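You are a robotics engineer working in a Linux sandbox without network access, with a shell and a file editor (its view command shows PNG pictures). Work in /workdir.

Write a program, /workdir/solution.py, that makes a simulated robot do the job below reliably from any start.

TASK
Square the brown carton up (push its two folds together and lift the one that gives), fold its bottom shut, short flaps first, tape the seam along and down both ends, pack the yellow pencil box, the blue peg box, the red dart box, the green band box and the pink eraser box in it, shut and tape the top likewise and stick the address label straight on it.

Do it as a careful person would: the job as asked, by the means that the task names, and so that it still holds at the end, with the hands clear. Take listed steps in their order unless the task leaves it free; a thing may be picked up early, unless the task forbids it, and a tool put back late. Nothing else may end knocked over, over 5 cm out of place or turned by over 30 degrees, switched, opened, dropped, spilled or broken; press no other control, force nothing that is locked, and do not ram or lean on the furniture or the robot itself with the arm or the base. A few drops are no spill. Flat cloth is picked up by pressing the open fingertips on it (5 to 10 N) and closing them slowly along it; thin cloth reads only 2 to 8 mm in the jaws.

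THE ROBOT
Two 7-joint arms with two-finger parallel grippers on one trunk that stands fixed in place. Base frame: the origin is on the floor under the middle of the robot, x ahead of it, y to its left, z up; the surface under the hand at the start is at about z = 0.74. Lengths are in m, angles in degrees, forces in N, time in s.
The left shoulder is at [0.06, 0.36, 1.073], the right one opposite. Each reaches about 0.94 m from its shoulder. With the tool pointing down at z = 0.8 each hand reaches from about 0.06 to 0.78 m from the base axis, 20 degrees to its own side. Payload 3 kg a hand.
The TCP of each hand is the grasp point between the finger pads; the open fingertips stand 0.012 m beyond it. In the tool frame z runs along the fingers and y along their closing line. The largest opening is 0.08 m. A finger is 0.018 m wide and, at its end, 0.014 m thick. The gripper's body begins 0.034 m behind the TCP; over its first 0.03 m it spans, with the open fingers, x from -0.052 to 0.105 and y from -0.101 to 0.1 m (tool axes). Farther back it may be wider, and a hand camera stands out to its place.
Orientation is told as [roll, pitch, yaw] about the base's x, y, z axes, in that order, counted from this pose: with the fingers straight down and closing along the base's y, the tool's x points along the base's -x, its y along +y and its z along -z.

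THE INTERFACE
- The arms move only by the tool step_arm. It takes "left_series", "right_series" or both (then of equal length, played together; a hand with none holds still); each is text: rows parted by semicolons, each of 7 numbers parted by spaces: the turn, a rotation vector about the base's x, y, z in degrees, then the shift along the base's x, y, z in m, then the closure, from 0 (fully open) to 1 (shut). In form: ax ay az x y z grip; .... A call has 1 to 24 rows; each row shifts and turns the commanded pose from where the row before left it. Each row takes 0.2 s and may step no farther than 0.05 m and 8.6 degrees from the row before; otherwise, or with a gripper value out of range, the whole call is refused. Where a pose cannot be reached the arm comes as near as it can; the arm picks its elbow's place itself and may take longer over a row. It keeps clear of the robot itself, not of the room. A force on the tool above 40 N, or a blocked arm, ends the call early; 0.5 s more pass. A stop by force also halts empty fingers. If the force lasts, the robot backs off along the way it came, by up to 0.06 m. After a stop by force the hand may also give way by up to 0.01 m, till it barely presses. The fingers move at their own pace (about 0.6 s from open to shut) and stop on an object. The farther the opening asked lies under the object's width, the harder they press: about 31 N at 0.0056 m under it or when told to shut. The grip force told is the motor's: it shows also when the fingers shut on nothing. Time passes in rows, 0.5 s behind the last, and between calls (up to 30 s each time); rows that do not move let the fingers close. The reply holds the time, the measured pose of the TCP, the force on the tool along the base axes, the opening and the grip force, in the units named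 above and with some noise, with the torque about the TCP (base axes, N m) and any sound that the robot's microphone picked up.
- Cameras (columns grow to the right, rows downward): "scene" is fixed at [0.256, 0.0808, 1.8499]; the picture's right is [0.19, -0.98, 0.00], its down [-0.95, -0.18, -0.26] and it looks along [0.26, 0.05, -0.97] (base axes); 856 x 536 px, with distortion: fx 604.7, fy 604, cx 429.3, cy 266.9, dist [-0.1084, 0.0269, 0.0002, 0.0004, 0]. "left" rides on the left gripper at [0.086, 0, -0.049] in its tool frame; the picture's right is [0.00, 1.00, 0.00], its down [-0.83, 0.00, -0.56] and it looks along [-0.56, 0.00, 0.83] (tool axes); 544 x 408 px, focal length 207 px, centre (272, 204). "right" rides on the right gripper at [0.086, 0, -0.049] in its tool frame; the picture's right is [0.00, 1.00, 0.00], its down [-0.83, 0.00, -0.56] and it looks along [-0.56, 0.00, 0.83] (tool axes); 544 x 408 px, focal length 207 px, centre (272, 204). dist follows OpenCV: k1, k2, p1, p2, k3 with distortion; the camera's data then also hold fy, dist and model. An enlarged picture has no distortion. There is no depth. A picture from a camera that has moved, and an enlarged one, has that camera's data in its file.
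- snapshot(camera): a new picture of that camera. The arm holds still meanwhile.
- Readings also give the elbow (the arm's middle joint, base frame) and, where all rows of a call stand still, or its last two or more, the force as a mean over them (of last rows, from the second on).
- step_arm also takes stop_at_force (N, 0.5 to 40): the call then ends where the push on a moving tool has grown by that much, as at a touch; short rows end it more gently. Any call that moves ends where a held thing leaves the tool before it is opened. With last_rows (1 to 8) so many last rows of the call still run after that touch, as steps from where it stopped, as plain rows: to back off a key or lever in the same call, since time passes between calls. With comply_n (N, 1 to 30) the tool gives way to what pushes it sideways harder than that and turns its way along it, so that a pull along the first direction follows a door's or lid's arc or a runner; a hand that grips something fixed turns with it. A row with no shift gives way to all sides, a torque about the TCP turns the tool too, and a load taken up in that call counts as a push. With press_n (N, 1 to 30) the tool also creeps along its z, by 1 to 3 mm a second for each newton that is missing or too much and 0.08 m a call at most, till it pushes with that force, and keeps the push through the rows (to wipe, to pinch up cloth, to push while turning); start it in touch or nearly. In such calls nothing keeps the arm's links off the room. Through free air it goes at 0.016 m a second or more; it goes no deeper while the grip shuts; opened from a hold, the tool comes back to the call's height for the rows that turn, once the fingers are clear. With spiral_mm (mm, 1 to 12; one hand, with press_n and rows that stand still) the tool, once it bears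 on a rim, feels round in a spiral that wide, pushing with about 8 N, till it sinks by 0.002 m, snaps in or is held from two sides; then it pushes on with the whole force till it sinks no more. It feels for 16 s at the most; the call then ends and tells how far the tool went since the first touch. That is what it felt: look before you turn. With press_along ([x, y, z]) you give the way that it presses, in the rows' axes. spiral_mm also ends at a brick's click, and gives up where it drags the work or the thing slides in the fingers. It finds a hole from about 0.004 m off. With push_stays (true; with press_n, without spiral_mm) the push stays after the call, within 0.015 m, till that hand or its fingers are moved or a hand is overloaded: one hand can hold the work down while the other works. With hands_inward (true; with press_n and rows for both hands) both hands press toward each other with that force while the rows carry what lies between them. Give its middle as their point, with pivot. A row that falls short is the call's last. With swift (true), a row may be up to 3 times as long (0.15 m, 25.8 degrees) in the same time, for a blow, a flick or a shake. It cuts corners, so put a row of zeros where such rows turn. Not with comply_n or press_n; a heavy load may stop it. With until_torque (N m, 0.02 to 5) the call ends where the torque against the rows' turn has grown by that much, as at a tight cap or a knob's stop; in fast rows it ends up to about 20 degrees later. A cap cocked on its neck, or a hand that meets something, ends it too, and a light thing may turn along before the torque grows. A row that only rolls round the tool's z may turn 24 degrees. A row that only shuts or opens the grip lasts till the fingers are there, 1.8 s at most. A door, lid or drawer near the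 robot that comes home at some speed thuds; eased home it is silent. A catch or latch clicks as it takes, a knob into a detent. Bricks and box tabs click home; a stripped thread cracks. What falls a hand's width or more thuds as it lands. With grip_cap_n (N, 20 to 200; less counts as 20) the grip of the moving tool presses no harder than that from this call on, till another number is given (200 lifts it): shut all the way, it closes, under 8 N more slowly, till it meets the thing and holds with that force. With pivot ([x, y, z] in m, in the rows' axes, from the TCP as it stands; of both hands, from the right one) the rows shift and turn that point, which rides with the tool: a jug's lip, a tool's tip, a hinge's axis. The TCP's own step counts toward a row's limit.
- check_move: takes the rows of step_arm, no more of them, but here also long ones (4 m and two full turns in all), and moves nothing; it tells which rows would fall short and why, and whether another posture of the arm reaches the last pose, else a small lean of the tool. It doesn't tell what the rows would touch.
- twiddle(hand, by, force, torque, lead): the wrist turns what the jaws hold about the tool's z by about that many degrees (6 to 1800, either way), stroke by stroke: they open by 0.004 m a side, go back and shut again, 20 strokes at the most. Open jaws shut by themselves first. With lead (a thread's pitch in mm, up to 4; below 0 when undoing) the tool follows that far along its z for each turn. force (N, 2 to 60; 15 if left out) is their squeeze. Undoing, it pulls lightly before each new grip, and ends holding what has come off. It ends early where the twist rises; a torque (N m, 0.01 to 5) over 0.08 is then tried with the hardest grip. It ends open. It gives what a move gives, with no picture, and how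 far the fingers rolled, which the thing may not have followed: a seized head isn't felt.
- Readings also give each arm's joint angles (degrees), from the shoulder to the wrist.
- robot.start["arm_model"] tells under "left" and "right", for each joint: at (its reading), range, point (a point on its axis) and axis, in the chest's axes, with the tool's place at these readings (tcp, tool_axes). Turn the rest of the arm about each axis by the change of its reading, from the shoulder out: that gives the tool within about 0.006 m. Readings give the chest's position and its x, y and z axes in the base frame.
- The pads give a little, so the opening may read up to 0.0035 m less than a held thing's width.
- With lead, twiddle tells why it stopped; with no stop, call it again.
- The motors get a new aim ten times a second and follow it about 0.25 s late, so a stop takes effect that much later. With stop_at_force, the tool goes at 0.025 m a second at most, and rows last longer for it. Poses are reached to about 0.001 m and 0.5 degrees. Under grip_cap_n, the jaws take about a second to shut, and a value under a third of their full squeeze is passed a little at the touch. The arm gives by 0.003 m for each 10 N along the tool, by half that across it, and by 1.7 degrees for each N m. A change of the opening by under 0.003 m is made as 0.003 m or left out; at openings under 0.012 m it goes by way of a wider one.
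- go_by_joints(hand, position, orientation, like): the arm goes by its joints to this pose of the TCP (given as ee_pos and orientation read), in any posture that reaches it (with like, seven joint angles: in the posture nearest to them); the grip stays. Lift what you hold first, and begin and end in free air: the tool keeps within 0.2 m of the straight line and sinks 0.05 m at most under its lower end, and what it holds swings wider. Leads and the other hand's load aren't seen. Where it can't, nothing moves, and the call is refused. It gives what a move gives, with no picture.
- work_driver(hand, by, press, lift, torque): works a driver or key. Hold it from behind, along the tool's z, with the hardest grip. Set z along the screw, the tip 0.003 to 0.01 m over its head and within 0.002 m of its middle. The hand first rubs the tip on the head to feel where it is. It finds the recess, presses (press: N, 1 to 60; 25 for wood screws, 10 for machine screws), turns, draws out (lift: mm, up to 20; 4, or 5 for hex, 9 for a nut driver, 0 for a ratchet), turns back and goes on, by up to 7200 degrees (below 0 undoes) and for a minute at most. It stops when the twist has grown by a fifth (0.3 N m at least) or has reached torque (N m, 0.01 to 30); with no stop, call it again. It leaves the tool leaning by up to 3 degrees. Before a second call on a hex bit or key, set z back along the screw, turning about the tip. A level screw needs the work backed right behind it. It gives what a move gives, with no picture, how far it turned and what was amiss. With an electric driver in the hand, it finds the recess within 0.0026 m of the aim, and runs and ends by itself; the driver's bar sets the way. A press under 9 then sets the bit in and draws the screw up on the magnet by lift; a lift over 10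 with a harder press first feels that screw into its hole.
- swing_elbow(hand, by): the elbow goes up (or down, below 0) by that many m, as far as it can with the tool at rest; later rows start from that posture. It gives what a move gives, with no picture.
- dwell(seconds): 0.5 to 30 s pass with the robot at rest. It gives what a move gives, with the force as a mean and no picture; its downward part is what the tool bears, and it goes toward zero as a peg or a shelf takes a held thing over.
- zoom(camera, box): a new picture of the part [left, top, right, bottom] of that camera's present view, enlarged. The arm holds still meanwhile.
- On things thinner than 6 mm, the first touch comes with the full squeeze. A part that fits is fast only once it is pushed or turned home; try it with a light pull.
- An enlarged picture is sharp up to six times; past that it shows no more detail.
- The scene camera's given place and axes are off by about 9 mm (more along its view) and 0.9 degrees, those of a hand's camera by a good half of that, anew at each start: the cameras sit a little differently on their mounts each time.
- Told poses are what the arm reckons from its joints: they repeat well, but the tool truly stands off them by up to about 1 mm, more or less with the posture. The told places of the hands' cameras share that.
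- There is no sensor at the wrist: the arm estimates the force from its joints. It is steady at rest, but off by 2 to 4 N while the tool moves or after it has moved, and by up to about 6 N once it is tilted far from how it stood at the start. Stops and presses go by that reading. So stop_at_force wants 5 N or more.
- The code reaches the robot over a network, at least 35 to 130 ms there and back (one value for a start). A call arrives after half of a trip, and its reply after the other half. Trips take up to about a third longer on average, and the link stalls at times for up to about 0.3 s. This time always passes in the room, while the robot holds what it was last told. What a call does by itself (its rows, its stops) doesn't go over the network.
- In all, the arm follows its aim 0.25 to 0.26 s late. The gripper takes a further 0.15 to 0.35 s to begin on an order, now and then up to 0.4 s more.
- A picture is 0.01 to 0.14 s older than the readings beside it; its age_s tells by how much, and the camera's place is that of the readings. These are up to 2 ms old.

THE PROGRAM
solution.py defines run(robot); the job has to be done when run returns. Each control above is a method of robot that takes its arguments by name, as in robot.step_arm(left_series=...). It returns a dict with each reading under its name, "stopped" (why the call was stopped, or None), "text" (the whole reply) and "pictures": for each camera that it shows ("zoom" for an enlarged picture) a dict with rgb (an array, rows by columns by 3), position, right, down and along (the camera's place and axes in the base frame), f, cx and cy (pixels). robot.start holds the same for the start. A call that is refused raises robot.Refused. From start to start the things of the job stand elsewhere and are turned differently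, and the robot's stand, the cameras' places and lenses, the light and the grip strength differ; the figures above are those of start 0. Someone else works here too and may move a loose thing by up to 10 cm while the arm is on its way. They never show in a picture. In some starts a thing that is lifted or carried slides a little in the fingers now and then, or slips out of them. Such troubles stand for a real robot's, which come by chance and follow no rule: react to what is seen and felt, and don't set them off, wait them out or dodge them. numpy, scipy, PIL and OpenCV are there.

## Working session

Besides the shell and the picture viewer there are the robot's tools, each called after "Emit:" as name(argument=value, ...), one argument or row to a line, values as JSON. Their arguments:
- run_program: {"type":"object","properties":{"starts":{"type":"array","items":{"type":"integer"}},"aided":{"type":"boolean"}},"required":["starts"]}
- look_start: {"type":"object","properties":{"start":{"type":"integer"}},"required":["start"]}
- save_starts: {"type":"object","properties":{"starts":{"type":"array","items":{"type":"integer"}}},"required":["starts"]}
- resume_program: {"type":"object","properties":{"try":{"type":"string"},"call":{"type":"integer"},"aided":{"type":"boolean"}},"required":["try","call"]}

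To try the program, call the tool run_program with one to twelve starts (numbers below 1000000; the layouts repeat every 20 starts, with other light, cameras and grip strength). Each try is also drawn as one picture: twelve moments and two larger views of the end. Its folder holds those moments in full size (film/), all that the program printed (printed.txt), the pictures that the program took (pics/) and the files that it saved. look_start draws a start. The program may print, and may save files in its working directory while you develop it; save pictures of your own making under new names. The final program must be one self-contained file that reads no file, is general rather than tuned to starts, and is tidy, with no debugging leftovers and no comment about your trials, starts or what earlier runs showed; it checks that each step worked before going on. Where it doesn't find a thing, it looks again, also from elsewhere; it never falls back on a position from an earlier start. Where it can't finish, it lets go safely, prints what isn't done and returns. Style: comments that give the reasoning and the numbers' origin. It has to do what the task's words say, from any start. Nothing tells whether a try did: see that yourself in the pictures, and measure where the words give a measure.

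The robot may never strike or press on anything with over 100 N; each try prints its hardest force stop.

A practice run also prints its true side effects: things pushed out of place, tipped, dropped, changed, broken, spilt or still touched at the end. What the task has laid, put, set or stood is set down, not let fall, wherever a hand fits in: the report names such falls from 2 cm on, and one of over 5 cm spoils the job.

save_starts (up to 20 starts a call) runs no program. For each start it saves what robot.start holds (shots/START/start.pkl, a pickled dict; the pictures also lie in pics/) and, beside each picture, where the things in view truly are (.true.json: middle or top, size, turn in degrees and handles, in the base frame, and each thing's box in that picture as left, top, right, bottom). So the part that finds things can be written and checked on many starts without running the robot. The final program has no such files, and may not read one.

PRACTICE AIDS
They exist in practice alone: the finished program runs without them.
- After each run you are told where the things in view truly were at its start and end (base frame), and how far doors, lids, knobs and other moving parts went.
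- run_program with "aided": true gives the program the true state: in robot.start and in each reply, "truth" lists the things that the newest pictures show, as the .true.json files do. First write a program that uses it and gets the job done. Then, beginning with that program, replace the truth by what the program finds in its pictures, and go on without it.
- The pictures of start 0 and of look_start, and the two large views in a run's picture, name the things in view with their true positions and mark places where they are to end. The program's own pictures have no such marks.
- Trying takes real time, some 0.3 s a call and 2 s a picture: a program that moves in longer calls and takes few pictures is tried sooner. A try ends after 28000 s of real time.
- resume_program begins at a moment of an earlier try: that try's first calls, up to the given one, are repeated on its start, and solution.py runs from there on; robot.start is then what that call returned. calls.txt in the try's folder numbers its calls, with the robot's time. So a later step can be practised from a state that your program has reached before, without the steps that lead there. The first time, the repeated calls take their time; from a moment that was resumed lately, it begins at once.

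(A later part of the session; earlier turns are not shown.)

```bash
cd /workdir; cat > show_true.py <<'E'
import json,sys,glob
for s in map(int,sys.argv[1:]):
    seen={}
    for c in ['scene','left','right']:
        for t in json.load(open(f'shots/{s}/pics/000_{c}.true.json'))['things']:
            t.pop('box',None); seen[t['name']]=t
    print('---',s)
    for n,t in seen.items():
        if 'flap' in n or 'wall' in n: continue
        print('  ',n,{k:v for k,v in t.items() if k not in('name',)})
E
python3 show_true.py $(seq 0 19)
python3 -c "
from PIL import Image
for k in range(0,20,4):
    im=Image.new('RGB',(856*2,536*2))
    for i in range(4):
        im.paste(Image.open(f'shots/{k+i}/pics/000_scene.png'),(856*(i%2),536*(i//2)))
    im.save(f'pics/m{k}.png')
"
```

```text
--- 0
   brown carton {'centre': [0.496, 0.184, 0.742], 'size': [0.2, 0.091, 0.004], 'yaw': -113.0, 'tilt': 0, 'foot_top_z': [0.74, 0.743]}
   yellow pencil box {'centre': [0.42, 0.548, 0.754], 'size': [0.094, 0.046, 0.02], 'yaw': 28.0, 'tilt': 0, 'foot_top_z': [0.744, 0.764]}
   brown carton inside {'top': [0.459, 0.199, 0.813], 'size': [0.188, 0.128], 'yaw': -113.0}
   blue peg box {'centre': [0.457, 0.472, 0.76], 'size': [0.08, 0.044, 0.032], 'yaw': 28.0, 'tilt': 0, 'foot_top_z': [0.744, 0.776]}
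   red dart box {'centre': [0.5, 0.398, 0.755], 'size': [0.09, 0.034, 0.022], 'yaw': 28.0, 'tilt': 0, 'foot_top_z': [0.744, 0.766]}
   green band box {'centre': [0.532, 0.569, 0.761], 'size': [0.054, 0.046, 0.034], 'yaw': 28.0, 'tilt': 0, 'foot_top_z': [0.744, 0.778]}
   pink eraser box {'centre': [0.58, 0.481, 0.757], 'size': [0.05, 0.04, 0.026], 'yaw': 28.0, 'tilt': 0, 'foot_top_z': [0.744, 0.77]}
   address label {'centre': [0.494, -0.353, 0.815], 'size': [0.076, 0.114, 0.0], 'yaw': -66.0, 'tilt': 0, 'foot_top_z': [0.814, 0.816]}
   grey stock tray {'centre': [0.501, 0.495, 0.746], 'size': [0.225, 0.27, 0.012], 'yaw': 28.0, 'tilt': 0, 'foot_top_z': [0.74, 0.752]}
--- 1
   brown carton {'centre': [0.462, 0.053, 0.742], 'size': [0.2, 0.091, 0.004], 'yaw': -68.0, 'tilt': 0, 'foot_top_z': [0.74, 0.743]}
   yellow pencil box {'centre': [0.511, 0.321, 0.754], 'size': [0.094, 0.046, 0.02], 'yaw': 99.0, 'tilt': 0, 'foot_top_z': [0.744, 0.764]}
   brown carton inside {'top': [0.426, 0.038, 0.813], 'size': [0.188, 0.128], 'yaw': -68.0}
   blue peg box {'centre': [0.596, 0.331, 0.76], 'size': [0.08, 0.044, 0.032], 'yaw': 99.0, 'tilt': 0, 'foot_top_z': [0.744, 0.776]}
   red dart box {'centre': [0.679, 0.347, 0.755], 'size': [0.09, 0.034, 0.022], 'yaw': 99.0, 'tilt': 0, 'foot_top_z': [0.744, 0.766]}
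   green band box {'centre': [0.529, 0.434, 0.761], 'size': [0.054, 0.046, 0.034], 'yaw': 99.0, 'tilt': 0, 'foot_top_z': [0.744, 0.778]}
   pink eraser box {'centre': [0.628, 0.449, 0.757], 'size': [0.05, 0.04, 0.026], 'yaw': 99.0, 'tilt': 0, 'foot_top_z': [0.744, 0.77]}
   address label {'centre': [0.473, -0.536, 0.815], 'size': [0.076, 0.114, 0.0], 'yaw': -75.0, 'tilt': 0, 'foot_top_z': [0.814, 0.816]}
   grey stock tray {'centre': [0.588, 0.38, 0.746], 'size': [0.225, 0.27, 0.012], 'yaw': 99.0, 'tilt': 0, 'foot_top_z': [0.74, 0.752]}
--- 2
   brown carton {'centre': [0.567, 0.186, 0.742], 'size': [0.2, 0.091, 0.004], 'yaw': -102.0, 'tilt': 0, 'foot_top_z': [0.74, 0.743]}
   yellow pencil box {'centre': [0.821, 0.501, 0.754], 'size': [0.094, 0.046, 0.02], 'yaw': -101.0, 'tilt': 0, 'foot_top_z': [0.744, 0.764]}
   brown carton inside {'top': [0.528, 0.194, 0.813], 'size': [0.188, 0.128], 'yaw': -102.0}
   blue peg box {'centre': [0.738, 0.52, 0.76], 'size': [0.08, 0.044, 0.032], 'yaw': -101.0, 'tilt': 0, 'foot_top_z': [0.744, 0.776]}
   red dart box {'centre': [0.655, 0.534, 0.755], 'size': [0.09, 0.034, 0.022], 'yaw': -101.0, 'tilt': 0, 'foot_top_z': [0.744, 0.766]}
   green band box {'centre': [0.766, 0.4, 0.761], 'size': [0.054, 0.046, 0.034], 'yaw': -101.0, 'tilt': 0, 'foot_top_z': [0.744, 0.778]}
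   pink eraser box {'centre': [0.668, 0.42, 0.757], 'size': [0.05, 0.04, 0.026], 'yaw': -101.0, 'tilt': 0, 'foot_top_z': [0.744, 0.77]}
   address label {'centre': [0.625, -0.361, 0.815], 'size': [0.076, 0.114, 0.0], 'yaw': -89.0, 'tilt': 0, 'foot_top_z': [0.814, 0.816]}
   red tape gun {'centre': [0.589, -0.155, 0.769], 'size': [0.307, 0.125, 0.058], 'yaw': 2.0, 'tilt': 0, 'foot_top_z': [0.74, 0.798], 'handles': [[0.497, -0.176, 0.769]]}
   grey stock tray {'centre': [0.729, 0.471, 0.746], 'size': [0.225, 0.27, 0.012], 'yaw': -101.0, 'tilt': 0, 'foot_top_z': [0.74, 0.752]}
--- 3
   brown carton {'centre': [0.436, 0.139, 0.742], 'size': [0.2, 0.091, 0.004], 'yaw': -99.0, 'tilt': 0, 'foot_top_z': [0.74, 0.743]}
   yellow pencil box {'centre': [0.618, 0.349, 0.754], 'size': [0.094, 0.046, 0.02], 'yaw': -175.0, 'tilt': 0, 'foot_top_z': [0.744, 0.764]}
   brown carton inside {'top': [0.397, 0.145, 0.813], 'size': [0.188, 0.128], 'yaw': -99.0}
   blue peg box {'centre': [0.613, 0.434, 0.76], 'size': [0.08, 0.044, 0.032], 'yaw': -175.0, 'tilt': 0, 'foot_top_z': [0.744, 0.776]}
   red dart box {'centre': [0.602, 0.519, 0.755], 'size': [0.09, 0.034, 0.022], 'yaw': -175.0, 'tilt': 0, 'foot_top_z': [0.744, 0.766]}
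   green band box {'centre': [0.506, 0.374, 0.761], 'size': [0.054, 0.046, 0.034], 'yaw': -175.0, 'tilt': 0, 'foot_top_z': [0.744, 0.778]}
   pink eraser box {'centre': [0.497, 0.473, 0.757], 'size': [0.05, 0.04, 0.026], 'yaw': -175.0, 'tilt': 0, 'foot_top_z': [0.744, 0.77]}
   address label {'centre': [0.478, -0.43, 0.815], 'size': [0.076, 0.114, 0.0], 'yaw': -89.0, 'tilt': 0, 'foot_top_z': [0.814, 0.816]}
   grey stock tray {'centre': [0.563, 0.43, 0.746], 'size': [0.225, 0.27, 0.012], 'yaw': -175.0, 'tilt': 0, 'foot_top_z': [0.74, 0.752]}
--- 4
   brown carton {'centre': [0.434, 0.097, 0.742], 'size': [0.2, 0.091, 0.004], 'yaw': -90.0, 'tilt': 0, 'foot_top_z': [0.74, 0.743]}
   yellow pencil box {'centre': [0.47, 0.457, 0.754], 'size': [0.094, 0.046, 0.02], 'yaw': 65.0, 'tilt': 0, 'foot_top_z': [0.744, 0.764]}
   brown carton inside {'top': [0.394, 0.097, 0.813], 'size': [0.188, 0.128], 'yaw': -90.0}
   blue peg box {'centre': [0.546, 0.418, 0.76], 'size': [0.08, 0.044, 0.032], 'yaw': 65.0, 'tilt': 0, 'foot_top_z': [0.744, 0.776]}
   red dart box {'centre': [0.624, 0.385, 0.755], 'size': [0.09, 0.034, 0.022], 'yaw': 65.0, 'tilt': 0, 'foot_top_z': [0.744, 0.766]}
   green band box {'centre': [0.548, 0.541, 0.761], 'size': [0.054, 0.046, 0.034], 'yaw': 65.0, 'tilt': 0, 'foot_top_z': [0.744, 0.778]}
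   pink eraser box {'centre': [0.638, 0.499, 0.757], 'size': [0.05, 0.04, 0.026], 'yaw': 65.0, 'tilt': 0, 'foot_top_z': [0.744, 0.77]}
   address label {'centre': [0.487, -0.437, 0.815], 'size': [0.076, 0.114, 0.0], 'yaw': -61.0, 'tilt': 0, 'foot_top_z': [0.814, 0.816]}
   carton leaflet {'centre': [0.81, 0.031, 0.873], 'size': [0.42, 0.193, 0.265], 'yaw': -83.0, 'tilt': 0, 'foot_top_z': [0.74, 1.005]}
--- 5
   brown carton {'centre': [0.428, 0.02, 0.742], 'size': [0.2, 0.091, 0.004], 'yaw': -90.0, 'tilt': 0, 'foot_top_z': [0.74, 0.743]}
   yellow pencil box {'centre': [0.495, 0.38, 0.754], 'size': [0.094, 0.046, 0.02], 'yaw': 58.0, 'tilt': 0, 'foot_top_z': [0.744, 0.764]}
   brown carton inside {'top': [0.388, 0.02, 0.813], 'size': [0.188, 0.128], 'yaw': -90.0}
   blue peg box {'centre': [0.566, 0.333, 0.76], 'size': [0.08, 0.044, 0.032], 'yaw': 58.0, 'tilt': 0, 'foot_top_z': [0.744, 0.776]}
   red dart box {'centre': [0.639, 0.29, 0.755], 'size': [0.09, 0.034, 0.022], 'yaw': 58.0, 'tilt': 0, 'foot_top_z': [0.744, 0.766]}
   green band box {'centre': [0.582, 0.454, 0.761], 'size': [0.054, 0.046, 0.034], 'yaw': 58.0, 'tilt': 0, 'foot_top_z': [0.744, 0.778]}
   pink eraser box {'centre': [0.667, 0.401, 0.757], 'size': [0.05, 0.04, 0.026], 'yaw': 58.0, 'tilt': 0, 'foot_top_z': [0.744, 0.77]}
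   address label {'centre': [0.472, -0.485, 0.815], 'size': [0.076, 0.114, 0.0], 'yaw': -90.0, 'tilt': 0, 'foot_top_z': [0.814, 0.816]}
--- 6
   brown carton {'centre': [0.529, -0.012, 0.742], 'size': [0.2, 0.091, 0.004], 'yaw': -63.0, 'tilt': 0, 'foot_top_z': [0.74, 0.743]}
   yellow pencil box {'centre': [0.559, 0.437, 0.754], 'size': [0.094, 0.046, 0.02], 'yaw': -2.0, 'tilt': 0, 'foot_top_z': [0.744, 0.764]}
   brown carton inside {'top': [0.493, -0.03, 0.813], 'size': [0.188, 0.128], 'yaw': -63.0}
   blue peg box {'centre': [0.553, 0.352, 0.76], 'size': [0.08, 0.044, 0.032], 'yaw': -2.0, 'tilt': 0, 'foot_top_z': [0.744, 0.776]}
   red dart box {'centre': [0.553, 0.267, 0.755], 'size': [0.09, 0.034, 0.022], 'yaw': -2.0, 'tilt': 0, 'foot_top_z': [0.744, 0.766]}
   green band box {'centre': [0.667, 0.398, 0.761], 'size': [0.054, 0.046, 0.034], 'yaw': -2.0, 'tilt': 0, 'foot_top_z': [0.744, 0.778]}
   pink eraser box {'centre': [0.663, 0.298, 0.757], 'size': [0.05, 0.04, 0.026], 'yaw': -2.0, 'tilt': 0, 'foot_top_z': [0.744, 0.77]}
   address label {'centre': [0.553, -0.514, 0.815], 'size': [0.076, 0.114, 0.0], 'yaw': -75.0, 'tilt': 0, 'foot_top_z': [0.814, 0.816]}
   grey stock tray {'centre': [0.603, 0.35, 0.746], 'size': [0.225, 0.27, 0.012], 'yaw': -2.0, 'tilt': 0, 'foot_top_z': [0.74, 0.752]}
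   red tape gun {'centre': [0.558, -0.328, 0.769], 'size': [0.307, 0.125, 0.058], 'yaw': 8.0, 'tilt': 0, 'foot_top_z': [0.74, 0.798], 'handles': [[0.467, -0.358, 0.769]]}
--- 7
   brown carton {'centre': [0.45, 0.091, 0.742], 'size': [0.2, 0.091, 0.004], 'yaw': -80.0, 'tilt': 0, 'foot_top_z': [0.74, 0.743]}
   yellow pencil box {'centre': [0.485, 0.352, 0.754], 'size': [0.094, 0.046, 0.02], 'yaw': 102.0, 'tilt': 0, 'foot_top_z': [0.744, 0.764]}
   brown carton inside {'top': [0.411, 0.084, 0.813], 'size': [0.188, 0.128], 'yaw': -80.0}
   blue peg box {'centre': [0.569, 0.367, 0.76], 'size': [0.08, 0.044, 0.032], 'yaw': 102.0, 'tilt': 0, 'foot_top_z': [0.744, 0.776]}
   red dart box {'centre': [0.652, 0.388, 0.755], 'size': [0.09, 0.034, 0.022], 'yaw': 102.0, 'tilt': 0, 'foot_top_z': [0.744, 0.766]}
   green band box {'centre': [0.497, 0.466, 0.761], 'size': [0.054, 0.046, 0.034], 'yaw': 102.0, 'tilt': 0, 'foot_top_z': [0.744, 0.778]}
   pink eraser box {'centre': [0.594, 0.487, 0.757], 'size': [0.05, 0.04, 0.026], 'yaw': 102.0, 'tilt': 0, 'foot_top_z': [0.744, 0.77]}
   address label {'centre': [0.543, -0.426, 0.815], 'size': [0.076, 0.114, 0.0], 'yaw': -89.0, 'tilt': 0, 'foot_top_z': [0.814, 0.816]}
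   carton leaflet {'centre': [0.808, 0.023, 0.873], 'size': [0.42, 0.193, 0.265], 'yaw': -90.0, 'tilt': 0, 'foot_top_z': [0.74, 1.005]}
   grey stock tray {'centre': [0.559, 0.416, 0.746], 'size': [0.225, 0.27, 0.012], 'yaw': 102.0, 'tilt': 0, 'foot_top_z': [0.74, 0.752]}
--- 8
   brown carton {'centre': [0.478, 0.02, 0.742], 'size': [0.2, 0.091, 0.004], 'yaw': -90.0, 'tilt': 0, 'foot_top_z': [0.74, 0.743]}
   yellow pencil box {'centre': [0.41, 0.441, 0.754], 'size': [0.094, 0.046, 0.02], 'yaw': 4.0, 'tilt': 0, 'foot_top_z': [0.744, 0.764]}
   brown carton inside {'top': [0.438, 0.02, 0.813], 'size': [0.188, 0.128], 'yaw': -90.0}
   blue peg box {'centre': [0.413, 0.356, 0.76], 'size': [0.08, 0.044, 0.032], 'yaw': 4.0, 'tilt': 0, 'foot_top_z': [0.744, 0.776]}
   red dart box {'centre': [0.422, 0.272, 0.755], 'size': [0.09, 0.034, 0.022], 'yaw': 4.0, 'tilt': 0, 'foot_top_z': [0.744, 0.766]}
   green band box {'centre': [0.521, 0.415, 0.761], 'size': [0.054, 0.046, 0.034], 'yaw': 4.0, 'tilt': 0, 'foot_top_z': [0.744, 0.778]}
   pink eraser box {'centre': [0.528, 0.315, 0.757], 'size': [0.05, 0.04, 0.026], 'yaw': 4.0, 'tilt': 0, 'foot_top_z': [0.744, 0.77]}
   address label {'centre': [0.522, -0.485, 0.815], 'size': [0.076, 0.114, 0.0], 'yaw': -90.0, 'tilt': 0, 'foot_top_z': [0.814, 0.816]}
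   carton leaflet {'centre': [0.788, -0.055, 0.873], 'size': [0.42, 0.193, 0.265], 'yaw': -90.0, 'tilt': 0, 'foot_top_z': [0.74, 1.005]}
--- 9
   brown carton {'centre': [0.457, 0.045, 0.742], 'size': [0.2, 0.091, 0.004], 'yaw': -64.0, 'tilt': 0, 'foot_top_z': [0.74, 0.743]}
   yellow pencil box {'centre': [0.563, 0.292, 0.754], 'size': [0.094, 0.046, 0.02], 'yaw': -157.0, 'tilt': 0, 'foot_top_z': [0.744, 0.764]}
   brown carton inside {'top': [0.421, 0.028, 0.813], 'size': [0.188, 0.128], 'yaw': -64.0}
   blue peg box {'centre': [0.532, 0.372, 0.76], 'size': [0.08, 0.044, 0.032], 'yaw': -157.0, 'tilt': 0, 'foot_top_z': [0.744, 0.776]}
   red dart box {'centre': [0.496, 0.448, 0.755], 'size': [0.09, 0.034, 0.022], 'yaw': -157.0, 'tilt': 0, 'foot_top_z': [0.744, 0.766]}
   green band box {'centre': [0.449, 0.281, 0.761], 'size': [0.054, 0.046, 0.034], 'yaw': -157.0, 'tilt': 0, 'foot_top_z': [0.744, 0.778]}
   pink eraser box {'centre': [0.41, 0.373, 0.757], 'size': [0.05, 0.04, 0.026], 'yaw': -157.0, 'tilt': 0, 'foot_top_z': [0.744, 0.77]}
   address label {'centre': [0.535, -0.512, 0.815], 'size': [0.076, 0.114, 0.0], 'yaw': -82.0, 'tilt': 0, 'foot_top_z': [0.814, 0.816]}
   grey stock tray {'centre': [0.486, 0.352, 0.746], 'size': [0.225, 0.27, 0.012], 'yaw': -157.0, 'tilt': 0, 'foot_top_z': [0.74, 0.752]}
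--- 10
   brown carton {'centre': [0.442, 0.122, 0.742], 'size': [0.2, 0.091, 0.004], 'yaw': -98.0, 'tilt': 0, 'foot_top_z': [0.74, 0.743]}
   yellow pencil box {'centre': [0.606, 0.3, 0.754], 'size': [0.094, 0.046, 0.02], 'yaw': 178.0, 'tilt': 0, 'foot_top_z': [0.744, 0.764]}
   brown carton inside {'top': [0.403, 0.128, 0.813], 'size': [0.188, 0.128], 'yaw': -98.0}
   blue peg box {'centre': [0.612, 0.385, 0.76], 'size': [0.08, 0.044, 0.032], 'yaw': 178.0, 'tilt': 0, 'foot_top_z': [0.744, 0.776]}
   red dart box {'centre': [0.612, 0.47, 0.755], 'size': [0.09, 0.034, 0.022], 'yaw': 178.0, 'tilt': 0, 'foot_top_z': [0.744, 0.766]}
   green band box {'centre': [0.498, 0.34, 0.761], 'size': [0.054, 0.046, 0.034], 'yaw': 178.0, 'tilt': 0, 'foot_top_z': [0.744, 0.778]}
   pink eraser box {'centre': [0.502, 0.439, 0.757], 'size': [0.05, 0.04, 0.026], 'yaw': 178.0, 'tilt': 0, 'foot_top_z': [0.744, 0.77]}
   address label {'centre': [0.403, -0.458, 0.815], 'size': [0.076, 0.114, 0.0], 'yaw': -105.0, 'tilt': 0, 'foot_top_z': [0.814, 0.816]}
   carton leaflet {'centre': [0.728, -0.013, 0.873], 'size': [0.42, 0.193, 0.265], 'yaw': -88.0, 'tilt': 0, 'foot_top_z': [0.74, 1.005]}
   grey stock tray {'centre': [0.562, 0.387, 0.746], 'size': [0.225, 0.27, 0.012], 'yaw': 178.0, 'tilt': 0, 'foot_top_z': [0.74, 0.752]}
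--- 11
   brown carton {'centre': [0.445, 0.065, 0.742], 'size': [0.2, 0.091, 0.004], 'yaw': -50.0, 'tilt': 0, 'foot_top_z': [0.74, 0.743]}
   yellow pencil box {'centre': [0.645, 0.355, 0.754], 'size': [0.094, 0.046, 0.02], 'yaw': -102.0, 'tilt': 0, 'foot_top_z': [0.744, 0.764]}
   brown carton inside {'top': [0.415, 0.039, 0.813], 'size': [0.188, 0.128], 'yaw': -50.0}
   blue peg box {'centre': [0.562, 0.376, 0.76], 'size': [0.08, 0.044, 0.032], 'yaw': -102.0, 'tilt': 0, 'foot_top_z': [0.744, 0.776]}
   red dart box {'centre': [0.479, 0.391, 0.755], 'size': [0.09, 0.034, 0.022], 'yaw': -102.0, 'tilt': 0, 'foot_top_z': [0.744, 0.766]}
   green band box {'centre': [0.588, 0.256, 0.761], 'size': [0.054, 0.046, 0.034], 'yaw': -102.0, 'tilt': 0, 'foot_top_z': [0.744, 0.778]}
   pink eraser box {'centre': [0.49, 0.277, 0.757], 'size': [0.05, 0.04, 0.026], 'yaw': -102.0, 'tilt': 0, 'foot_top_z': [0.744, 0.77]}
   address label {'centre': [0.484, -0.485, 0.815], 'size': [0.076, 0.114, 0.0], 'yaw': -77.0, 'tilt': 0, 'foot_top_z': [0.814, 0.816]}
   red tape gun {'centre': [0.493, -0.31, 0.769], 'size': [0.307, 0.125, 0.058], 'yaw': -1.0, 'tilt': 0, 'foot_top_z': [0.74, 0.798], 'handles': [[0.4, -0.326, 0.769]]}
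   carton leaflet {'centre': [0.831, 0.004, 0.873], 'size': [0.42, 0.193, 0.265], 'yaw': -90.0, 'tilt': 0, 'foot_top_z': [0.74, 1.005]}
   grey stock tray {'centre': [0.552, 0.327, 0.746], 'size': [0.225, 0.27, 0.012], 'yaw': -102.0, 'tilt': 0, 'foot_top_z': [0.74, 0.752]}
--- 12
   brown carton {'centre': [0.521, 0.04, 0.742], 'size': [0.2, 0.091, 0.004], 'yaw': -64.0, 'tilt': 0, 'foot_top_z': [0.74, 0.743]}
   yellow pencil box {'centre': [0.53, 0.258, 0.754], 'size': [0.094, 0.046, 0.02], 'yaw': 135.0, 'tilt': 0, 'foot_top_z': [0.744, 0.764]}
   brown carton inside {'top': [0.485, 0.022, 0.813], 'size': [0.188, 0.128], 'yaw': -64.0}
   blue peg box {'centre': [0.592, 0.316, 0.76], 'size': [0.08, 0.044, 0.032], 'yaw': 135.0, 'tilt': 0, 'foot_top_z': [0.744, 0.776]}
   red dart box {'centre': [0.65, 0.379, 0.755], 'size': [0.09, 0.034, 0.022], 'yaw': 135.0, 'tilt': 0, 'foot_top_z': [0.744, 0.766]}
   green band box {'centre': [0.477, 0.359, 0.761], 'size': [0.054, 0.046, 0.034], 'yaw': 135.0, 'tilt': 0, 'foot_top_z': [0.744, 0.778]}
   pink eraser box {'centre': [0.547, 0.43, 0.757], 'size': [0.05, 0.04, 0.026], 'yaw': 135.0, 'tilt': 0, 'foot_top_z': [0.744, 0.77]}
   address label {'centre': [0.492, -0.468, 0.815], 'size': [0.076, 0.114, 0.0], 'yaw': -101.0, 'tilt': 0, 'foot_top_z': [0.814, 0.816]}
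   grey stock tray {'centre': [0.556, 0.351, 0.746], 'size': [0.225, 0.27, 0.012], 'yaw': 135.0, 'tilt': 0, 'foot_top_z': [0.74, 0.752]}
--- 13
   brown carton {'centre': [0.528, 0.043, 0.742], 'size': [0.2, 0.091, 0.004], 'yaw': -107.0, 'tilt': 0, 'foot_top_z': [0.74, 0.743]}
   yellow pencil box {'centre': [0.638, 0.315, 0.754], 'size': [0.094, 0.046, 0.02], 'yaw': -155.0, 'tilt': 0, 'foot_top_z': [0.744, 0.764]}
   brown carton inside {'top': [0.49, 0.054, 0.813], 'size': [0.188, 0.128], 'yaw': -107.0}
   blue peg box {'centre': [0.605, 0.394, 0.76], 'size': [0.08, 0.044, 0.032], 'yaw': -155.0, 'tilt': 0, 'foot_top_z': [0.744, 0.776]}
   red dart box {'centre': [0.566, 0.469, 0.755], 'size': [0.09, 0.034, 0.022], 'yaw': -155.0, 'tilt': 0, 'foot_top_z': [0.744, 0.766]}
   green band box {'centre': [0.525, 0.3, 0.761], 'size': [0.054, 0.046, 0.034], 'yaw': -155.0, 'tilt': 0, 'foot_top_z': [0.744, 0.778]}
   pink eraser box {'centre': [0.482, 0.391, 0.757], 'size': [0.05, 0.04, 0.026], 'yaw': -155.0, 'tilt': 0, 'foot_top_z': [0.744, 0.77]}
   address label {'centre': [0.537, -0.5, 0.815], 'size': [0.076, 0.114, 0.0], 'yaw': -92.0, 'tilt': 0, 'foot_top_z': [0.814, 0.816]}
   grey stock tray {'centre': [0.56, 0.372, 0.746], 'size': [0.225, 0.27, 0.012], 'yaw': -155.0, 'tilt': 0, 'foot_top_z': [0.74, 0.752]}
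   red tape gun {'centre': [0.564, -0.296, 0.769], 'size': [0.307, 0.125, 0.058], 'yaw': -8.0, 'tilt': 0, 'foot_top_z': [0.74, 0.798], 'handles': [[0.469, -0.3, 0.769]]}
--- 14
   brown carton {'centre': [0.559, 0.035, 0.742], 'size': [0.2, 0.091, 0.004], 'yaw': -107.0, 'tilt': 0, 'foot_top_z': [0.74, 0.743]}
   yellow pencil box {'centre': [0.45, 0.35, 0.754], 'size': [0.094, 0.046, 0.02], 'yaw': 51.0, 'tilt': 0, 'foot_top_z': [0.744, 0.764]}
   brown carton inside {'top': [0.521, 0.047, 0.813], 'size': [0.188, 0.128], 'yaw': -107.0}
   blue peg box {'centre': [0.515, 0.295, 0.76], 'size': [0.08, 0.044, 0.032], 'yaw': 51.0, 'tilt': 0, 'foot_top_z': [0.744, 0.776]}
   red dart box {'centre': [0.583, 0.244, 0.755], 'size': [0.09, 0.034, 0.022], 'yaw': 51.0, 'tilt': 0, 'foot_top_z': [0.744, 0.766]}
   green band box {'centre': [0.545, 0.414, 0.761], 'size': [0.054, 0.046, 0.034], 'yaw': 51.0, 'tilt': 0, 'foot_top_z': [0.744, 0.778]}
   pink eraser box {'centre': [0.624, 0.351, 0.757], 'size': [0.05, 0.04, 0.026], 'yaw': 51.0, 'tilt': 0, 'foot_top_z': [0.744, 0.77]}
   address label {'centre': [0.528, -0.517, 0.815], 'size': [0.076, 0.114, 0.0], 'yaw': -97.0, 'tilt': 0, 'foot_top_z': [0.814, 0.816]}
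   grey stock tray {'centre': [0.546, 0.334, 0.746], 'size': [0.225, 0.27, 0.012], 'yaw': 51.0, 'tilt': 0, 'foot_top_z': [0.74, 0.752]}
--- 15
   brown carton {'centre': [0.46, 0.11, 0.742], 'size': [0.2, 0.091, 0.004], 'yaw': -77.0, 'tilt': 0, 'foot_top_z': [0.74, 0.743]}
   yellow pencil box {'centre': [0.495, 0.463, 0.754], 'size': [0.094, 0.046, 0.02], 'yaw': 25.0, 'tilt': 0, 'foot_top_z': [0.744, 0.764]}
   brown carton inside {'top': [0.422, 0.101, 0.813], 'size': [0.188, 0.128], 'yaw': -77.0}
   blue peg box {'centre': [0.528, 0.385, 0.76], 'size': [0.08, 0.044, 0.032], 'yaw': 25.0, 'tilt': 0, 'foot_top_z': [0.744, 0.776]}
   red dart box {'centre': [0.567, 0.309, 0.755], 'size': [0.09, 0.034, 0.022], 'yaw': 25.0, 'tilt': 0, 'foot_top_z': [0.744, 0.766]}
   green band box {'centre': [0.609, 0.477, 0.761], 'size': [0.054, 0.046, 0.034], 'yaw': 25.0, 'tilt': 0, 'foot_top_z': [0.744, 0.778]}
   pink eraser box {'centre': [0.651, 0.386, 0.757], 'size': [0.05, 0.04, 0.026], 'yaw': 25.0, 'tilt': 0, 'foot_top_z': [0.744, 0.77]}
   address label {'centre': [0.496, -0.434, 0.815], 'size': [0.076, 0.114, 0.0], 'yaw': -89.0, 'tilt': 0, 'foot_top_z': [0.814, 0.816]}
   carton leaflet {'centre': [0.874, 0.053, 0.873], 'size': [0.42, 0.193, 0.265], 'yaw': -89.0, 'tilt': 0, 'foot_top_z': [0.74, 1.005]}
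   grey stock tray {'centre': [0.574, 0.406, 0.746], 'size': [0.225, 0.27, 0.012], 'yaw': 25.0, 'tilt': 0, 'foot_top_z': [0.74, 0.752]}
   red tape gun {'centre': [0.516, -0.241, 0.769], 'size': [0.307, 0.125, 0.058], 'yaw': -3.0, 'tilt': 0, 'foot_top_z': [0.74, 0.798], 'handles': [[0.421, -0.254, 0.769]]}
--- 16
   brown carton {'centre': [0.546, 0.042, 0.742], 'size': [0.2, 0.091, 0.004], 'yaw': -77.0, 'tilt': 0, 'foot_top_z': [0.74, 0.743]}
   yellow pencil box {'centre': [0.582, 0.435, 0.754], 'size': [0.094, 0.046, 0.02], 'yaw': -9.0, 'tilt': 0, 'foot_top_z': [0.744, 0.764]}
   brown carton inside {'top': [0.507, 0.033, 0.813], 'size': [0.188, 0.128], 'yaw': -77.0}
   blue peg box {'centre': [0.565, 0.351, 0.76], 'size': [0.08, 0.044, 0.032], 'yaw': -9.0, 'tilt': 0, 'foot_top_z': [0.744, 0.776]}
   red dart box {'centre': [0.555, 0.267, 0.755], 'size': [0.09, 0.034, 0.022], 'yaw': -9.0, 'tilt': 0, 'foot_top_z': [0.744, 0.766]}
   green band box {'centre': [0.684, 0.383, 0.761], 'size': [0.054, 0.046, 0.034], 'yaw': -9.0, 'tilt': 0, 'foot_top_z': [0.744, 0.778]}
   pink eraser box {'centre': [0.668, 0.284, 0.757], 'size': [0.05, 0.04, 0.026], 'yaw': -9.0, 'tilt': 0, 'foot_top_z': [0.744, 0.77]}
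   address label {'centre': [0.576, -0.446, 0.815], 'size': [0.076, 0.114, 0.0], 'yaw': -87.0, 'tilt': 0, 'foot_top_z': [0.814, 0.816]}
   grey stock tray {'centre': [0.615, 0.343, 0.746], 'size': [0.225, 0.27, 0.012], 'yaw': -9.0, 'tilt': 0, 'foot_top_z': [0.74, 0.752]}
--- 17
   yellow pencil box {'centre': [0.476, 0.444, 0.754], 'size': [0.094, 0.046, 0.02], 'yaw': -26.0, 'tilt': 0, 'foot_top_z': [0.744, 0.764]}
   brown carton inside {'top': [0.348, -0.011, 0.813], 'size': [0.188, 0.128], 'yaw': -79.0}
   blue peg box {'centre': [0.437, 0.369, 0.76], 'size': [0.08, 0.044, 0.032], 'yaw': -26.0, 'tilt': 0, 'foot_top_z': [0.744, 0.776]}
   red dart box {'centre': [0.402, 0.291, 0.755], 'size': [0.09, 0.034, 0.022], 'yaw': -26.0, 'tilt': 0, 'foot_top_z': [0.744, 0.766]}
   green band box {'centre': [0.559, 0.365, 0.761], 'size': [0.054, 0.046, 0.034], 'yaw': -26.0, 'tilt': 0, 'foot_top_z': [0.744, 0.778]}
   pink eraser box {'centre': [0.515, 0.275, 0.757], 'size': [0.05, 0.04, 0.026], 'yaw': -26.0, 'tilt': 0, 'foot_top_z': [0.744, 0.77]}
   address label {'centre': [0.474, -0.514, 0.815], 'size': [0.076, 0.114, 0.0], 'yaw': -93.0, 'tilt': 0, 'foot_top_z': [0.814, 0.816]}
   grey stock tray {'centre': [0.482, 0.347, 0.746], 'size': [0.225, 0.27, 0.012], 'yaw': -26.0, 'tilt': 0, 'foot_top_z': [0.74, 0.752]}
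   red tape gun {'centre': [0.445, -0.305, 0.769], 'size': [0.307, 0.125, 0.058], 'yaw': -9.0, 'tilt': 0, 'foot_top_z': [0.74, 0.798], 'handles': [[0.35, -0.308, 0.769]]}
   carton leaflet {'centre': [0.827, 0.001, 0.873], 'size': [0.42, 0.193, 0.265], 'yaw': -105.0, 'tilt': 0, 'foot_top_z': [0.74, 1.005]}
--- 18
   brown carton {'centre': [0.463, -0.007, 0.742], 'size': [0.2, 0.091, 0.004], 'yaw': -121.0, 'tilt': 0, 'foot_top_z': [0.74, 0.743]}
   yellow pencil box {'centre': [0.343, 0.403, 0.754], 'size': [0.094, 0.046, 0.02], 'yaw': 8.0, 'tilt': 0, 'foot_top_z': [0.744, 0.764]}
   brown carton inside {'top': [0.429, 0.014, 0.813], 'size': [0.188, 0.128], 'yaw': -121.0}
   blue peg box {'centre': [0.351, 0.319, 0.76], 'size': [0.08, 0.044, 0.032], 'yaw': 8.0, 'tilt': 0, 'foot_top_z': [0.744, 0.776]}
   red dart box {'centre': [0.365, 0.235, 0.755], 'size': [0.09, 0.034, 0.022], 'yaw': 8.0, 'tilt': 0, 'foot_top_z': [0.744, 0.766]}
   green band box {'centre': [0.456, 0.383, 0.761], 'size': [0.054, 0.046, 0.034], 'yaw': 8.0, 'tilt': 0, 'foot_top_z': [0.744, 0.778]}
   pink eraser box {'centre': [0.469, 0.284, 0.757], 'size': [0.05, 0.04, 0.026], 'yaw': 8.0, 'tilt': 0, 'foot_top_z': [0.744, 0.77]}
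   address label {'centre': [0.469, -0.471, 0.815], 'size': [0.076, 0.114, 0.0], 'yaw': -83.0, 'tilt': 0, 'foot_top_z': [0.814, 0.816]}
   grey stock tray {'centre': [0.401, 0.325, 0.746], 'size': [0.225, 0.27, 0.012], 'yaw': 8.0, 'tilt': 0, 'foot_top_z': [0.74, 0.752]}
   carton leaflet {'centre': [0.79, 0.03, 0.873], 'size': [0.42, 0.193, 0.265], 'yaw': -89.0, 'tilt': 0, 'foot_top_z': [0.74, 1.005]}
   red tape gun {'centre': [0.469, -0.3, 0.769], 'size': [0.307, 0.125, 0.058], 'yaw': -1.0, 'tilt': 0, 'foot_top_z': [0.74, 0.798], 'handles': [[0.375, -0.316, 0.769]]}
--- 19
   brown carton {'centre': [0.536, 0.148, 0.742], 'size': [0.2, 0.091, 0.004], 'yaw': -73.0, 'tilt': 0, 'foot_top_z': [0.74, 0.743]}
   yellow pencil box {'centre': [0.64, 0.357, 0.754], 'size': [0.094, 0.046, 0.02], 'yaw': 93.0, 'tilt': 0, 'foot_top_z': [0.744, 0.764]}
   brown carton inside {'top': [0.498, 0.136, 0.813], 'size': [0.188, 0.128], 'yaw': -73.0}
   blue peg box {'centre': [0.726, 0.358, 0.76], 'size': [0.08, 0.044, 0.032], 'yaw': 93.0, 'tilt': 0, 'foot_top_z': [0.744, 0.776]}
   red dart box {'centre': [0.81, 0.365, 0.755], 'size': [0.09, 0.034, 0.022], 'yaw': 93.0, 'tilt': 0, 'foot_top_z': [0.744, 0.766]}
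   green band box {'centre': [0.671, 0.467, 0.761], 'size': [0.054, 0.046, 0.034], 'yaw': 93.0, 'tilt': 0, 'foot_top_z': [0.744, 0.778]}
   pink eraser box {'centre': [0.77, 0.472, 0.757], 'size': [0.05, 0.04, 0.026], 'yaw': 93.0, 'tilt': 0, 'foot_top_z': [0.744, 0.77]}
   address label {'centre': [0.613, -0.372, 0.815], 'size': [0.076, 0.114, 0.0], 'yaw': -88.0, 'tilt': 0, 'foot_top_z': [0.814, 0.816]}
   carton leaflet {'centre': [0.867, -0.045, 0.873], 'size': [0.42, 0.193, 0.265], 'yaw': -93.0, 'tilt': 0, 'foot_top_z': [0.74, 1.005]}
```

View /workdir/pics/m0.png

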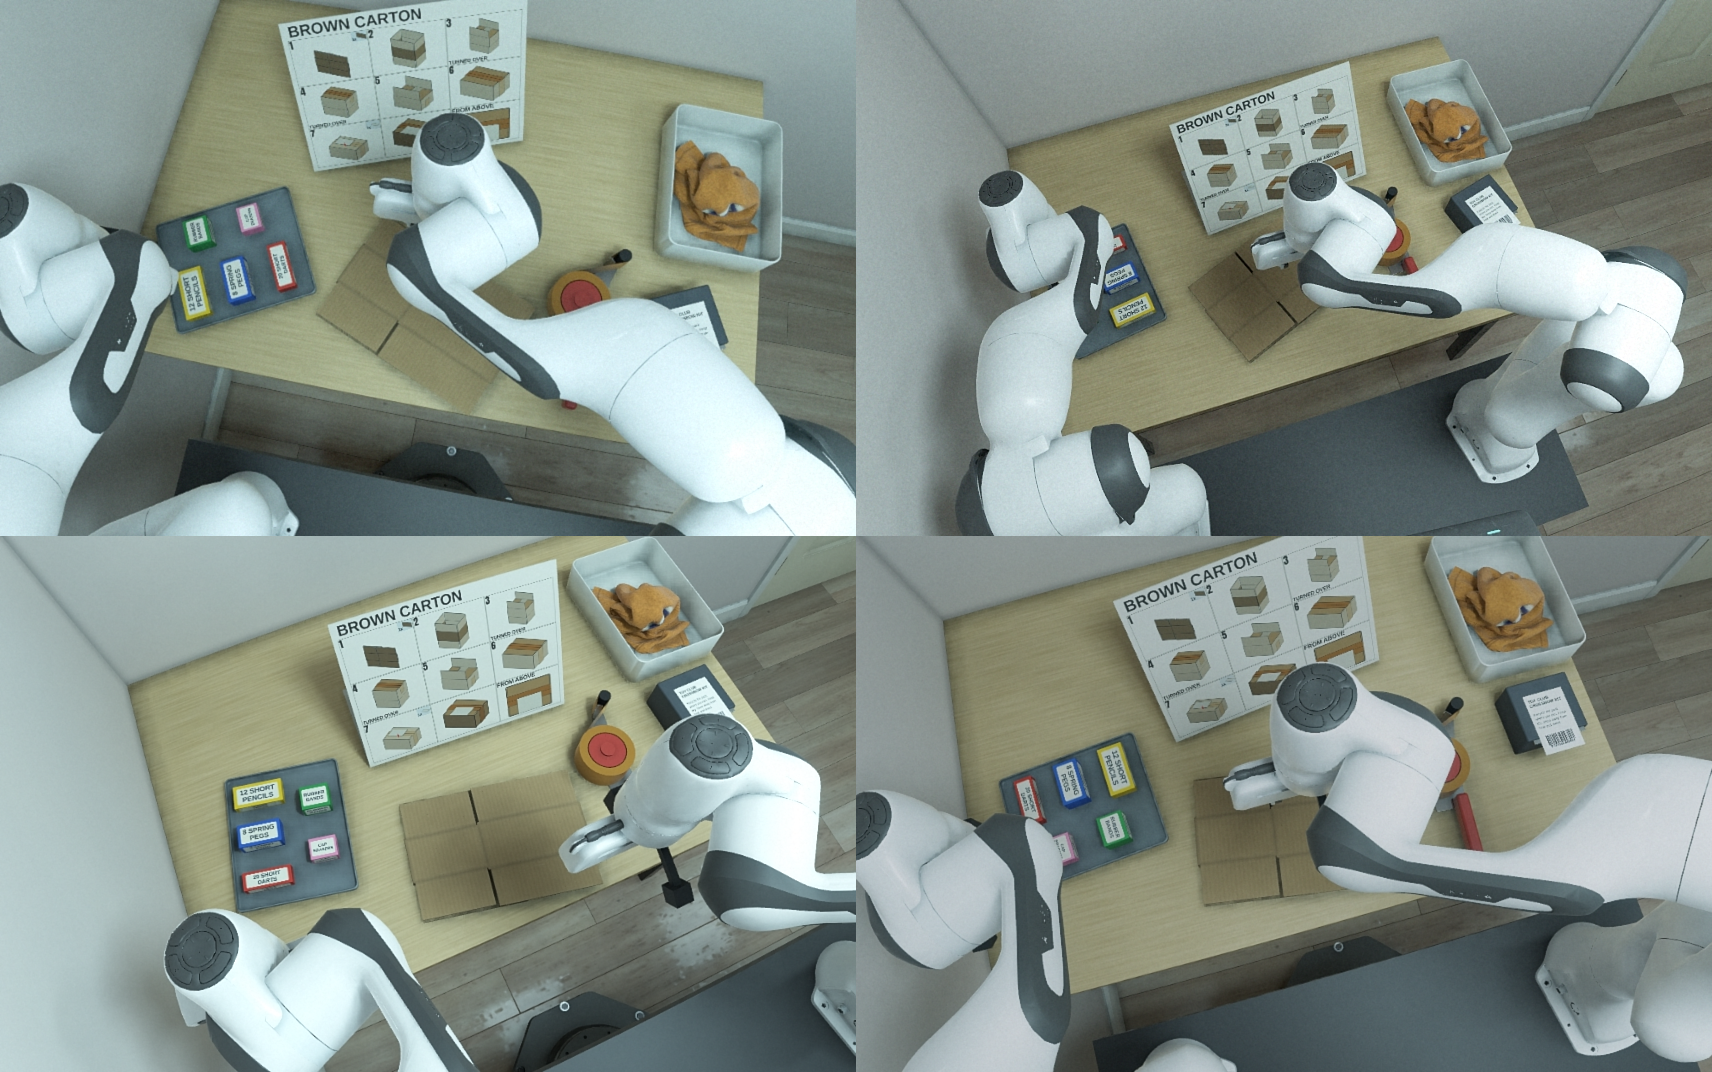

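```bash
cd /workdir; cat > solution.py <<'E'
import numpy as np
def run(robot):
    s=robot.start
    print(s.get('truth'))
    r=robot.go_by_joints(hand='right',position=[0.25,-0.55,1.1],orientation=[0,0,0])
    print(r['text'])
    r=robot.snapshot(camera='scene')
    print(r['text'])
    robot.zoom(camera='scene',box=[320,15,580,235])
    robot.zoom(camera='scene',box=[320,40,460,160])
    robot.zoom(camera='scene',box=[440,15,580,135])
    robot.zoom(camera='scene',box=[335,120,475,240])
    robot.zoom(camera='scene',box=[440,90,580,210])
    robot.zoom(camera='scene',box=[550,120,770,360])
    robot.zoom(camera='scene',box=[380,210,620,400])
    r=robot.go_by_joints(hand='right',position=[0.6,-0.15,0.93],orientation=[0,0,0])
    r=robot.snapshot(camera='right')
    print(r['text'])
    r=robot.step_arm(right_series='0 0 0 0 0 0 0')
    print(r['text'], r['pictures'].keys())
E
```

```text
(no output)
```

Emit:
run_program(
  starts=[2],
  aided=true,
)

```text
start 2: the program ran to its end; ended at 7 s after 12 calls; force stops 0; side effects: none; picture: runs/002_start2/film.png
truly, at the start (base frame, m): brown carton middle [0.567, 0.186, 0.742], turned -102.0 degrees; yellow pencil box middle [0.821, 0.501, 0.754], turned -101.0 degrees; brown carton inside top [0.528, 0.194, 0.813], turned -102.0 degrees; blue peg box middle [0.738, 0.52, 0.76], turned -101.0 degrees; red dart box middle [0.655, 0.534, 0.755], turned -101.0 degrees; green band box middle [0.766, 0.4, 0.761], turned -101.0 degrees; pink eraser box middle [0.668, 0.42, 0.757], turned -101.0 degrees; address label middle [0.625, -0.361, 0.815], turned -89.0 degrees; brown carton back bottom flap middle [0.459, 0.065, 0.751], turned to 0.0 degrees (shut 90.0, open 0.0); brown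 carton back wall middle [0.539, 0.049, 0.751], turned to 178.0 degrees (shut 90.0, open 0.0); brown carton front bottom flap middle [0.487, 0.202, 0.742], turned to 0.0 degrees (shut 90.0, open 0.0); brown carton back top flap middle [0.619, 0.032, 0.751], turned to 0.0 degrees (shut 90.0, open 0.0); brown carton left bottom flap middle [0.497, 0.231, 0.748], turned to 0.0 degrees (shut 90.0, open 0.0); brown carton left wall middle [0.573, 0.215, 0.748], turned to 2.0 degrees (shut 90.0, open 0.0); red tape gun middle [0.589, -0.155, 0.769], turned 2.0 degrees; grey stock tray middle [0.729, 0.471, 0.746], turned -101.0 degrees
truly, at the end (base frame, m): brown carton middle [0.567, 0.186, 0.742], turned -102.0 degrees; yellow pencil box middle [0.821, 0.501, 0.754], turned -101.0 degrees; brown carton inside top [0.528, 0.194, 0.813], turned -102.0 degrees; blue peg box middle [0.738, 0.52, 0.76], turned -101.0 degrees; red dart box middle [0.655, 0.534, 0.755], turned -101.0 degrees; green band box middle [0.766, 0.4, 0.761], turned -101.0 degrees; pink eraser box middle [0.668, 0.42, 0.757], turned -101.0 degrees; address label middle [0.625, -0.361, 0.815], turned -89.0 degrees; red tape gun middle [0.589, -0.155, 0.769], turned 2.0 degrees; brown carton right top flap middle [0.609, 0.004, 0.744], turned to -0.0 degrees (shut 90.0, open 0.0); brown carton back top flap middle [0.619, 0.032, 0.751], turned to 0.0 degrees (shut 90.0, open 0.0); brown carton right wall middle [0.533, 0.019, 0.744], turned to 2.0 degrees (shut 90.0, open 0.0); label feeder middle [0.651, -0.361, 0.777], turned -89.0 degrees; brown carton back wall middle [0.539, 0.049, 0.751], turned to 178.0 degrees (shut 90.0, open 0.0); brown carton back bottom flap middle [0.459, 0.065, 0.751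], turned to 0.0 degrees (shut 90.0, open 0.0); carton leaflet middle [0.878, 0.065, 0.873], turned -93.0 degrees
truly, parts that move: brown carton back bottom flap turns from 90 (shut) to 0 (open) degrees: 0 at the start, 0 to 0 on the way, 0 at the end; brown carton back wall turns from 90 (shut) to 0 (open) degrees: 178 at the start, 178 to 178 on the way, 178 at the end; brown carton front bottom flap turns from 90 (shut) to 0 (open) degrees: 0 at the start, 0 to 0 on the way, 0 at the end; brown carton back top flap turns from 90 (shut) to 0 (open) degrees: 0 at the start, 0 to 0 on the way, 0 at the end; brown carton left bottom flap turns from 90 (shut) to 0 (open) degrees: 0 at the start, 0 to 0 on the way, 0 at the end; brown carton left wall turns from 90 (shut) to 0 (open) degrees: 2 at the start, 2 to 2 on the way, 2 at the end; brown carton front top flap turns from 90 (shut) to 0 (open) degrees: 0 at the start, 0 to 0 on the way, 0 at the end; brown carton left top flap turns from 90 (shut) to 0 (open) degrees: 0 at the start, 0 to 0 on the way, 0 at the end
}, {'name': 'brown carton back top flap', 'centre': [0.619, 0.032, 0.751], 'handles': [[0.645, 0.027, 0.751]], 'moves': 'turns', 'axis': [0.2, 0.98, 0.0], 'pivot': [0.584, 0.039, 0.751], 'now': 0.0, 'shut_open': [90.0, 0.0]}, {'name': 'brown carton left bottom flap', 'centre': [0.497, 0.231, 0.748], 'handles': [[0.466, 0.214, 0.749]], 'moves': 'turns', 'axis': [-0.2, -0.98, 0.03], 'pivot': [0.532, 0.223, 0.748], 'now': 0.0, 'shut_open': [90.0, 0.0]}, {'name': 'brown carton left wall', 'centre': [0.573, 0.215, 0.748], 'moves': 'turns', 'axis': [-0.98, 0.2, 0.0], 'pivot': [0.559, 0.147, 0.749], 'now': 2.0, 'shut_open': [90.0, 0.0]}, {'name': 'red tape gun', 'centre': [0.589, -0.155, 0.769], 'size': [0.307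, 0.125, 0.058], 'yaw': 2.0, 'tilt': 0, 'foot_top_z': [0.74, 0.798], 'handles': [[0.497, -0.176, 0.769]]}, {'name': 'grey stock tray', 'centre': [0.729, 0.471, 0.746], 'size': [0.225, 0.27, 0.012], 'yaw': -101.0, 'tilt': 0, 'foot_top_z': [0.74, 0.752]}]
time: 2.7
left_ee_pos: [0.4273, 0.5182, 1.018]
left_orientation: [0.0, 0.0, 0.0]
left_ft_force: [1.5, 1.6, 0.2]
left_moment: [-0.1, 0.12, 0.09]
left_width: 0.0799
left_gripper_force: 0.0
left_joint angles: [-24.5, -21.9, 1.3, 150.0, 0.6, 51.9, -23.8]
left_elbow: [0.023, 0.3412, 1.3969]
right_ee_pos: [0.2497, -0.5501, 1.0997]
right_orientation: [0.1, 0.1, 0.0]
right_ft_force: [0.9, 0.6, -1.7]
right_moment: [0.01, 0.18, 0.03]
right_width: 0.0799
right_gripper_force: 0.2
right_joint angles: [-3.1, -65.5, -31.8, 157.4, -28.8, 85.2, -14.9]
right_elbow: [-0.2009, -0.3891, 1.268]
chest position: [-0.0001, 0.0, 1.073]
chest axes: [[1.0, -0.0002, 0.0], [0.0002, 1.0, 0.0], [0.0, 0.0, 1.0]]
taken
taken
time: 7.1
left_ee_pos: [0.4272, 0.5183, 1.0181]
left_orientation: [0.0, 0.0, 0.0]
left_ft_force: [1.4, 1.2, -0.1]
left_mean force: [1.4, 1.13, -0.11]
left_moment: [-0.24, 0.1, -0.12]
left_width: 0.0799
left_gripper_force: 0.0
left_joint angles: [-24.5, -21.9, 1.2, 150.0, 0.6, 51.9, -23.8]
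left_elbow: [0.023, 0.3412, 1.3969]
right_ee_pos: [0.6006, -0.1502, 0.9304]
right_orientation: [0.0, 0.0, -0.2]
right_ft_force: [-0.8, 1.0, 0.9]
right_mean force: [-0.82, 0.93, 0.9]
right_moment: [-0.25, -0.19, 0.1]
right_width: 0.0799
right_gripper_force: 0.0
right_joint angles: [24.2, 15.7, -3.0, 120.1, 1.1, 44.3, 20.7]
right_elbow: [0.212, -0.2959, 1.3549]
right joints allow a turn about the tool's z of: [100.0, -240.0]
chest position: [-0.0001, 0.0, 1.073]
chest axes: [[1.0, 0.0, 0.0], [0.0, 1.0, 0.0], [0.0, 0.0, 1.0]] dict_keys([])
```

```bash
cd /workdir; ls -R runs/002_start2 | head -60; cat runs/002_start2/calls.txt; python3 -c "
from PIL import Image
import glob
for f in sorted(glob.glob('runs/002_start2/pics/*.png')): print(f, Image.open(f).size)
"
```

```text
runs/002_start2:
calls.txt
film
film.png
pics
printed.txt
solution.py

runs/002_start2/film:
00_0s.png
01_0s.png
02_0s.png
03_3s.png
04_3s.png
05_3s.png
06_3s.png
07_3s.png
08_3s.png
09_7s.png
10_7s.png
11_7s.png

runs/002_start2/pics:
000_left.json
000_left.png
000_right.json
000_right.png
000_scene.json
000_scene.png
002_scene.json
002_scene.png
003_zoom.json
003_zoom.png
004_zoom.json
004_zoom.png
005_zoom.json
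005_zoom.png
006_zoom.json
006_zoom.png
007_zoom.json
007_zoom.png
008_zoom.json
008_zoom.png
009_zoom.json
009_zoom.png
011_right.json
011_right.png
1 2.7 s go_by_joints
2 2.7 s snapshot
3 2.8 s zoom
4 2.9 s zoom
5 3.0 s zoom
6 3.0 s zoom
7 3.1 s zoom
8 3.1 s zoom
9 3.2 s zoom
10 6.3 s go_by_joints
11 6.3 s snapshot
12 7.1 s step_arm
runs/002_start2/pics/000_left.png (544, 408)
runs/002_start2/pics/000_right.png (544, 408)
runs/002_start2/pics/000_scene.png (856, 536)
runs/002_start2/pics/002_scene.png (856, 536)
runs/002_start2/pics/003_zoom.png (856, 537)
runs/002_start2/pics/004_zoom.png (856, 537)
runs/002_start2/pics/005_zoom.png (856, 537)
runs/002_start2/pics/006_zoom.png (856, 537)
runs/002_start2/pics/007_zoom.png (856, 537)
runs/002_start2/pics/008_zoom.png (856, 537)
runs/002_start2/pics/009_zoom.png (856, 537)
runs/002_start2/pics/011_right.png (544, 408)
```

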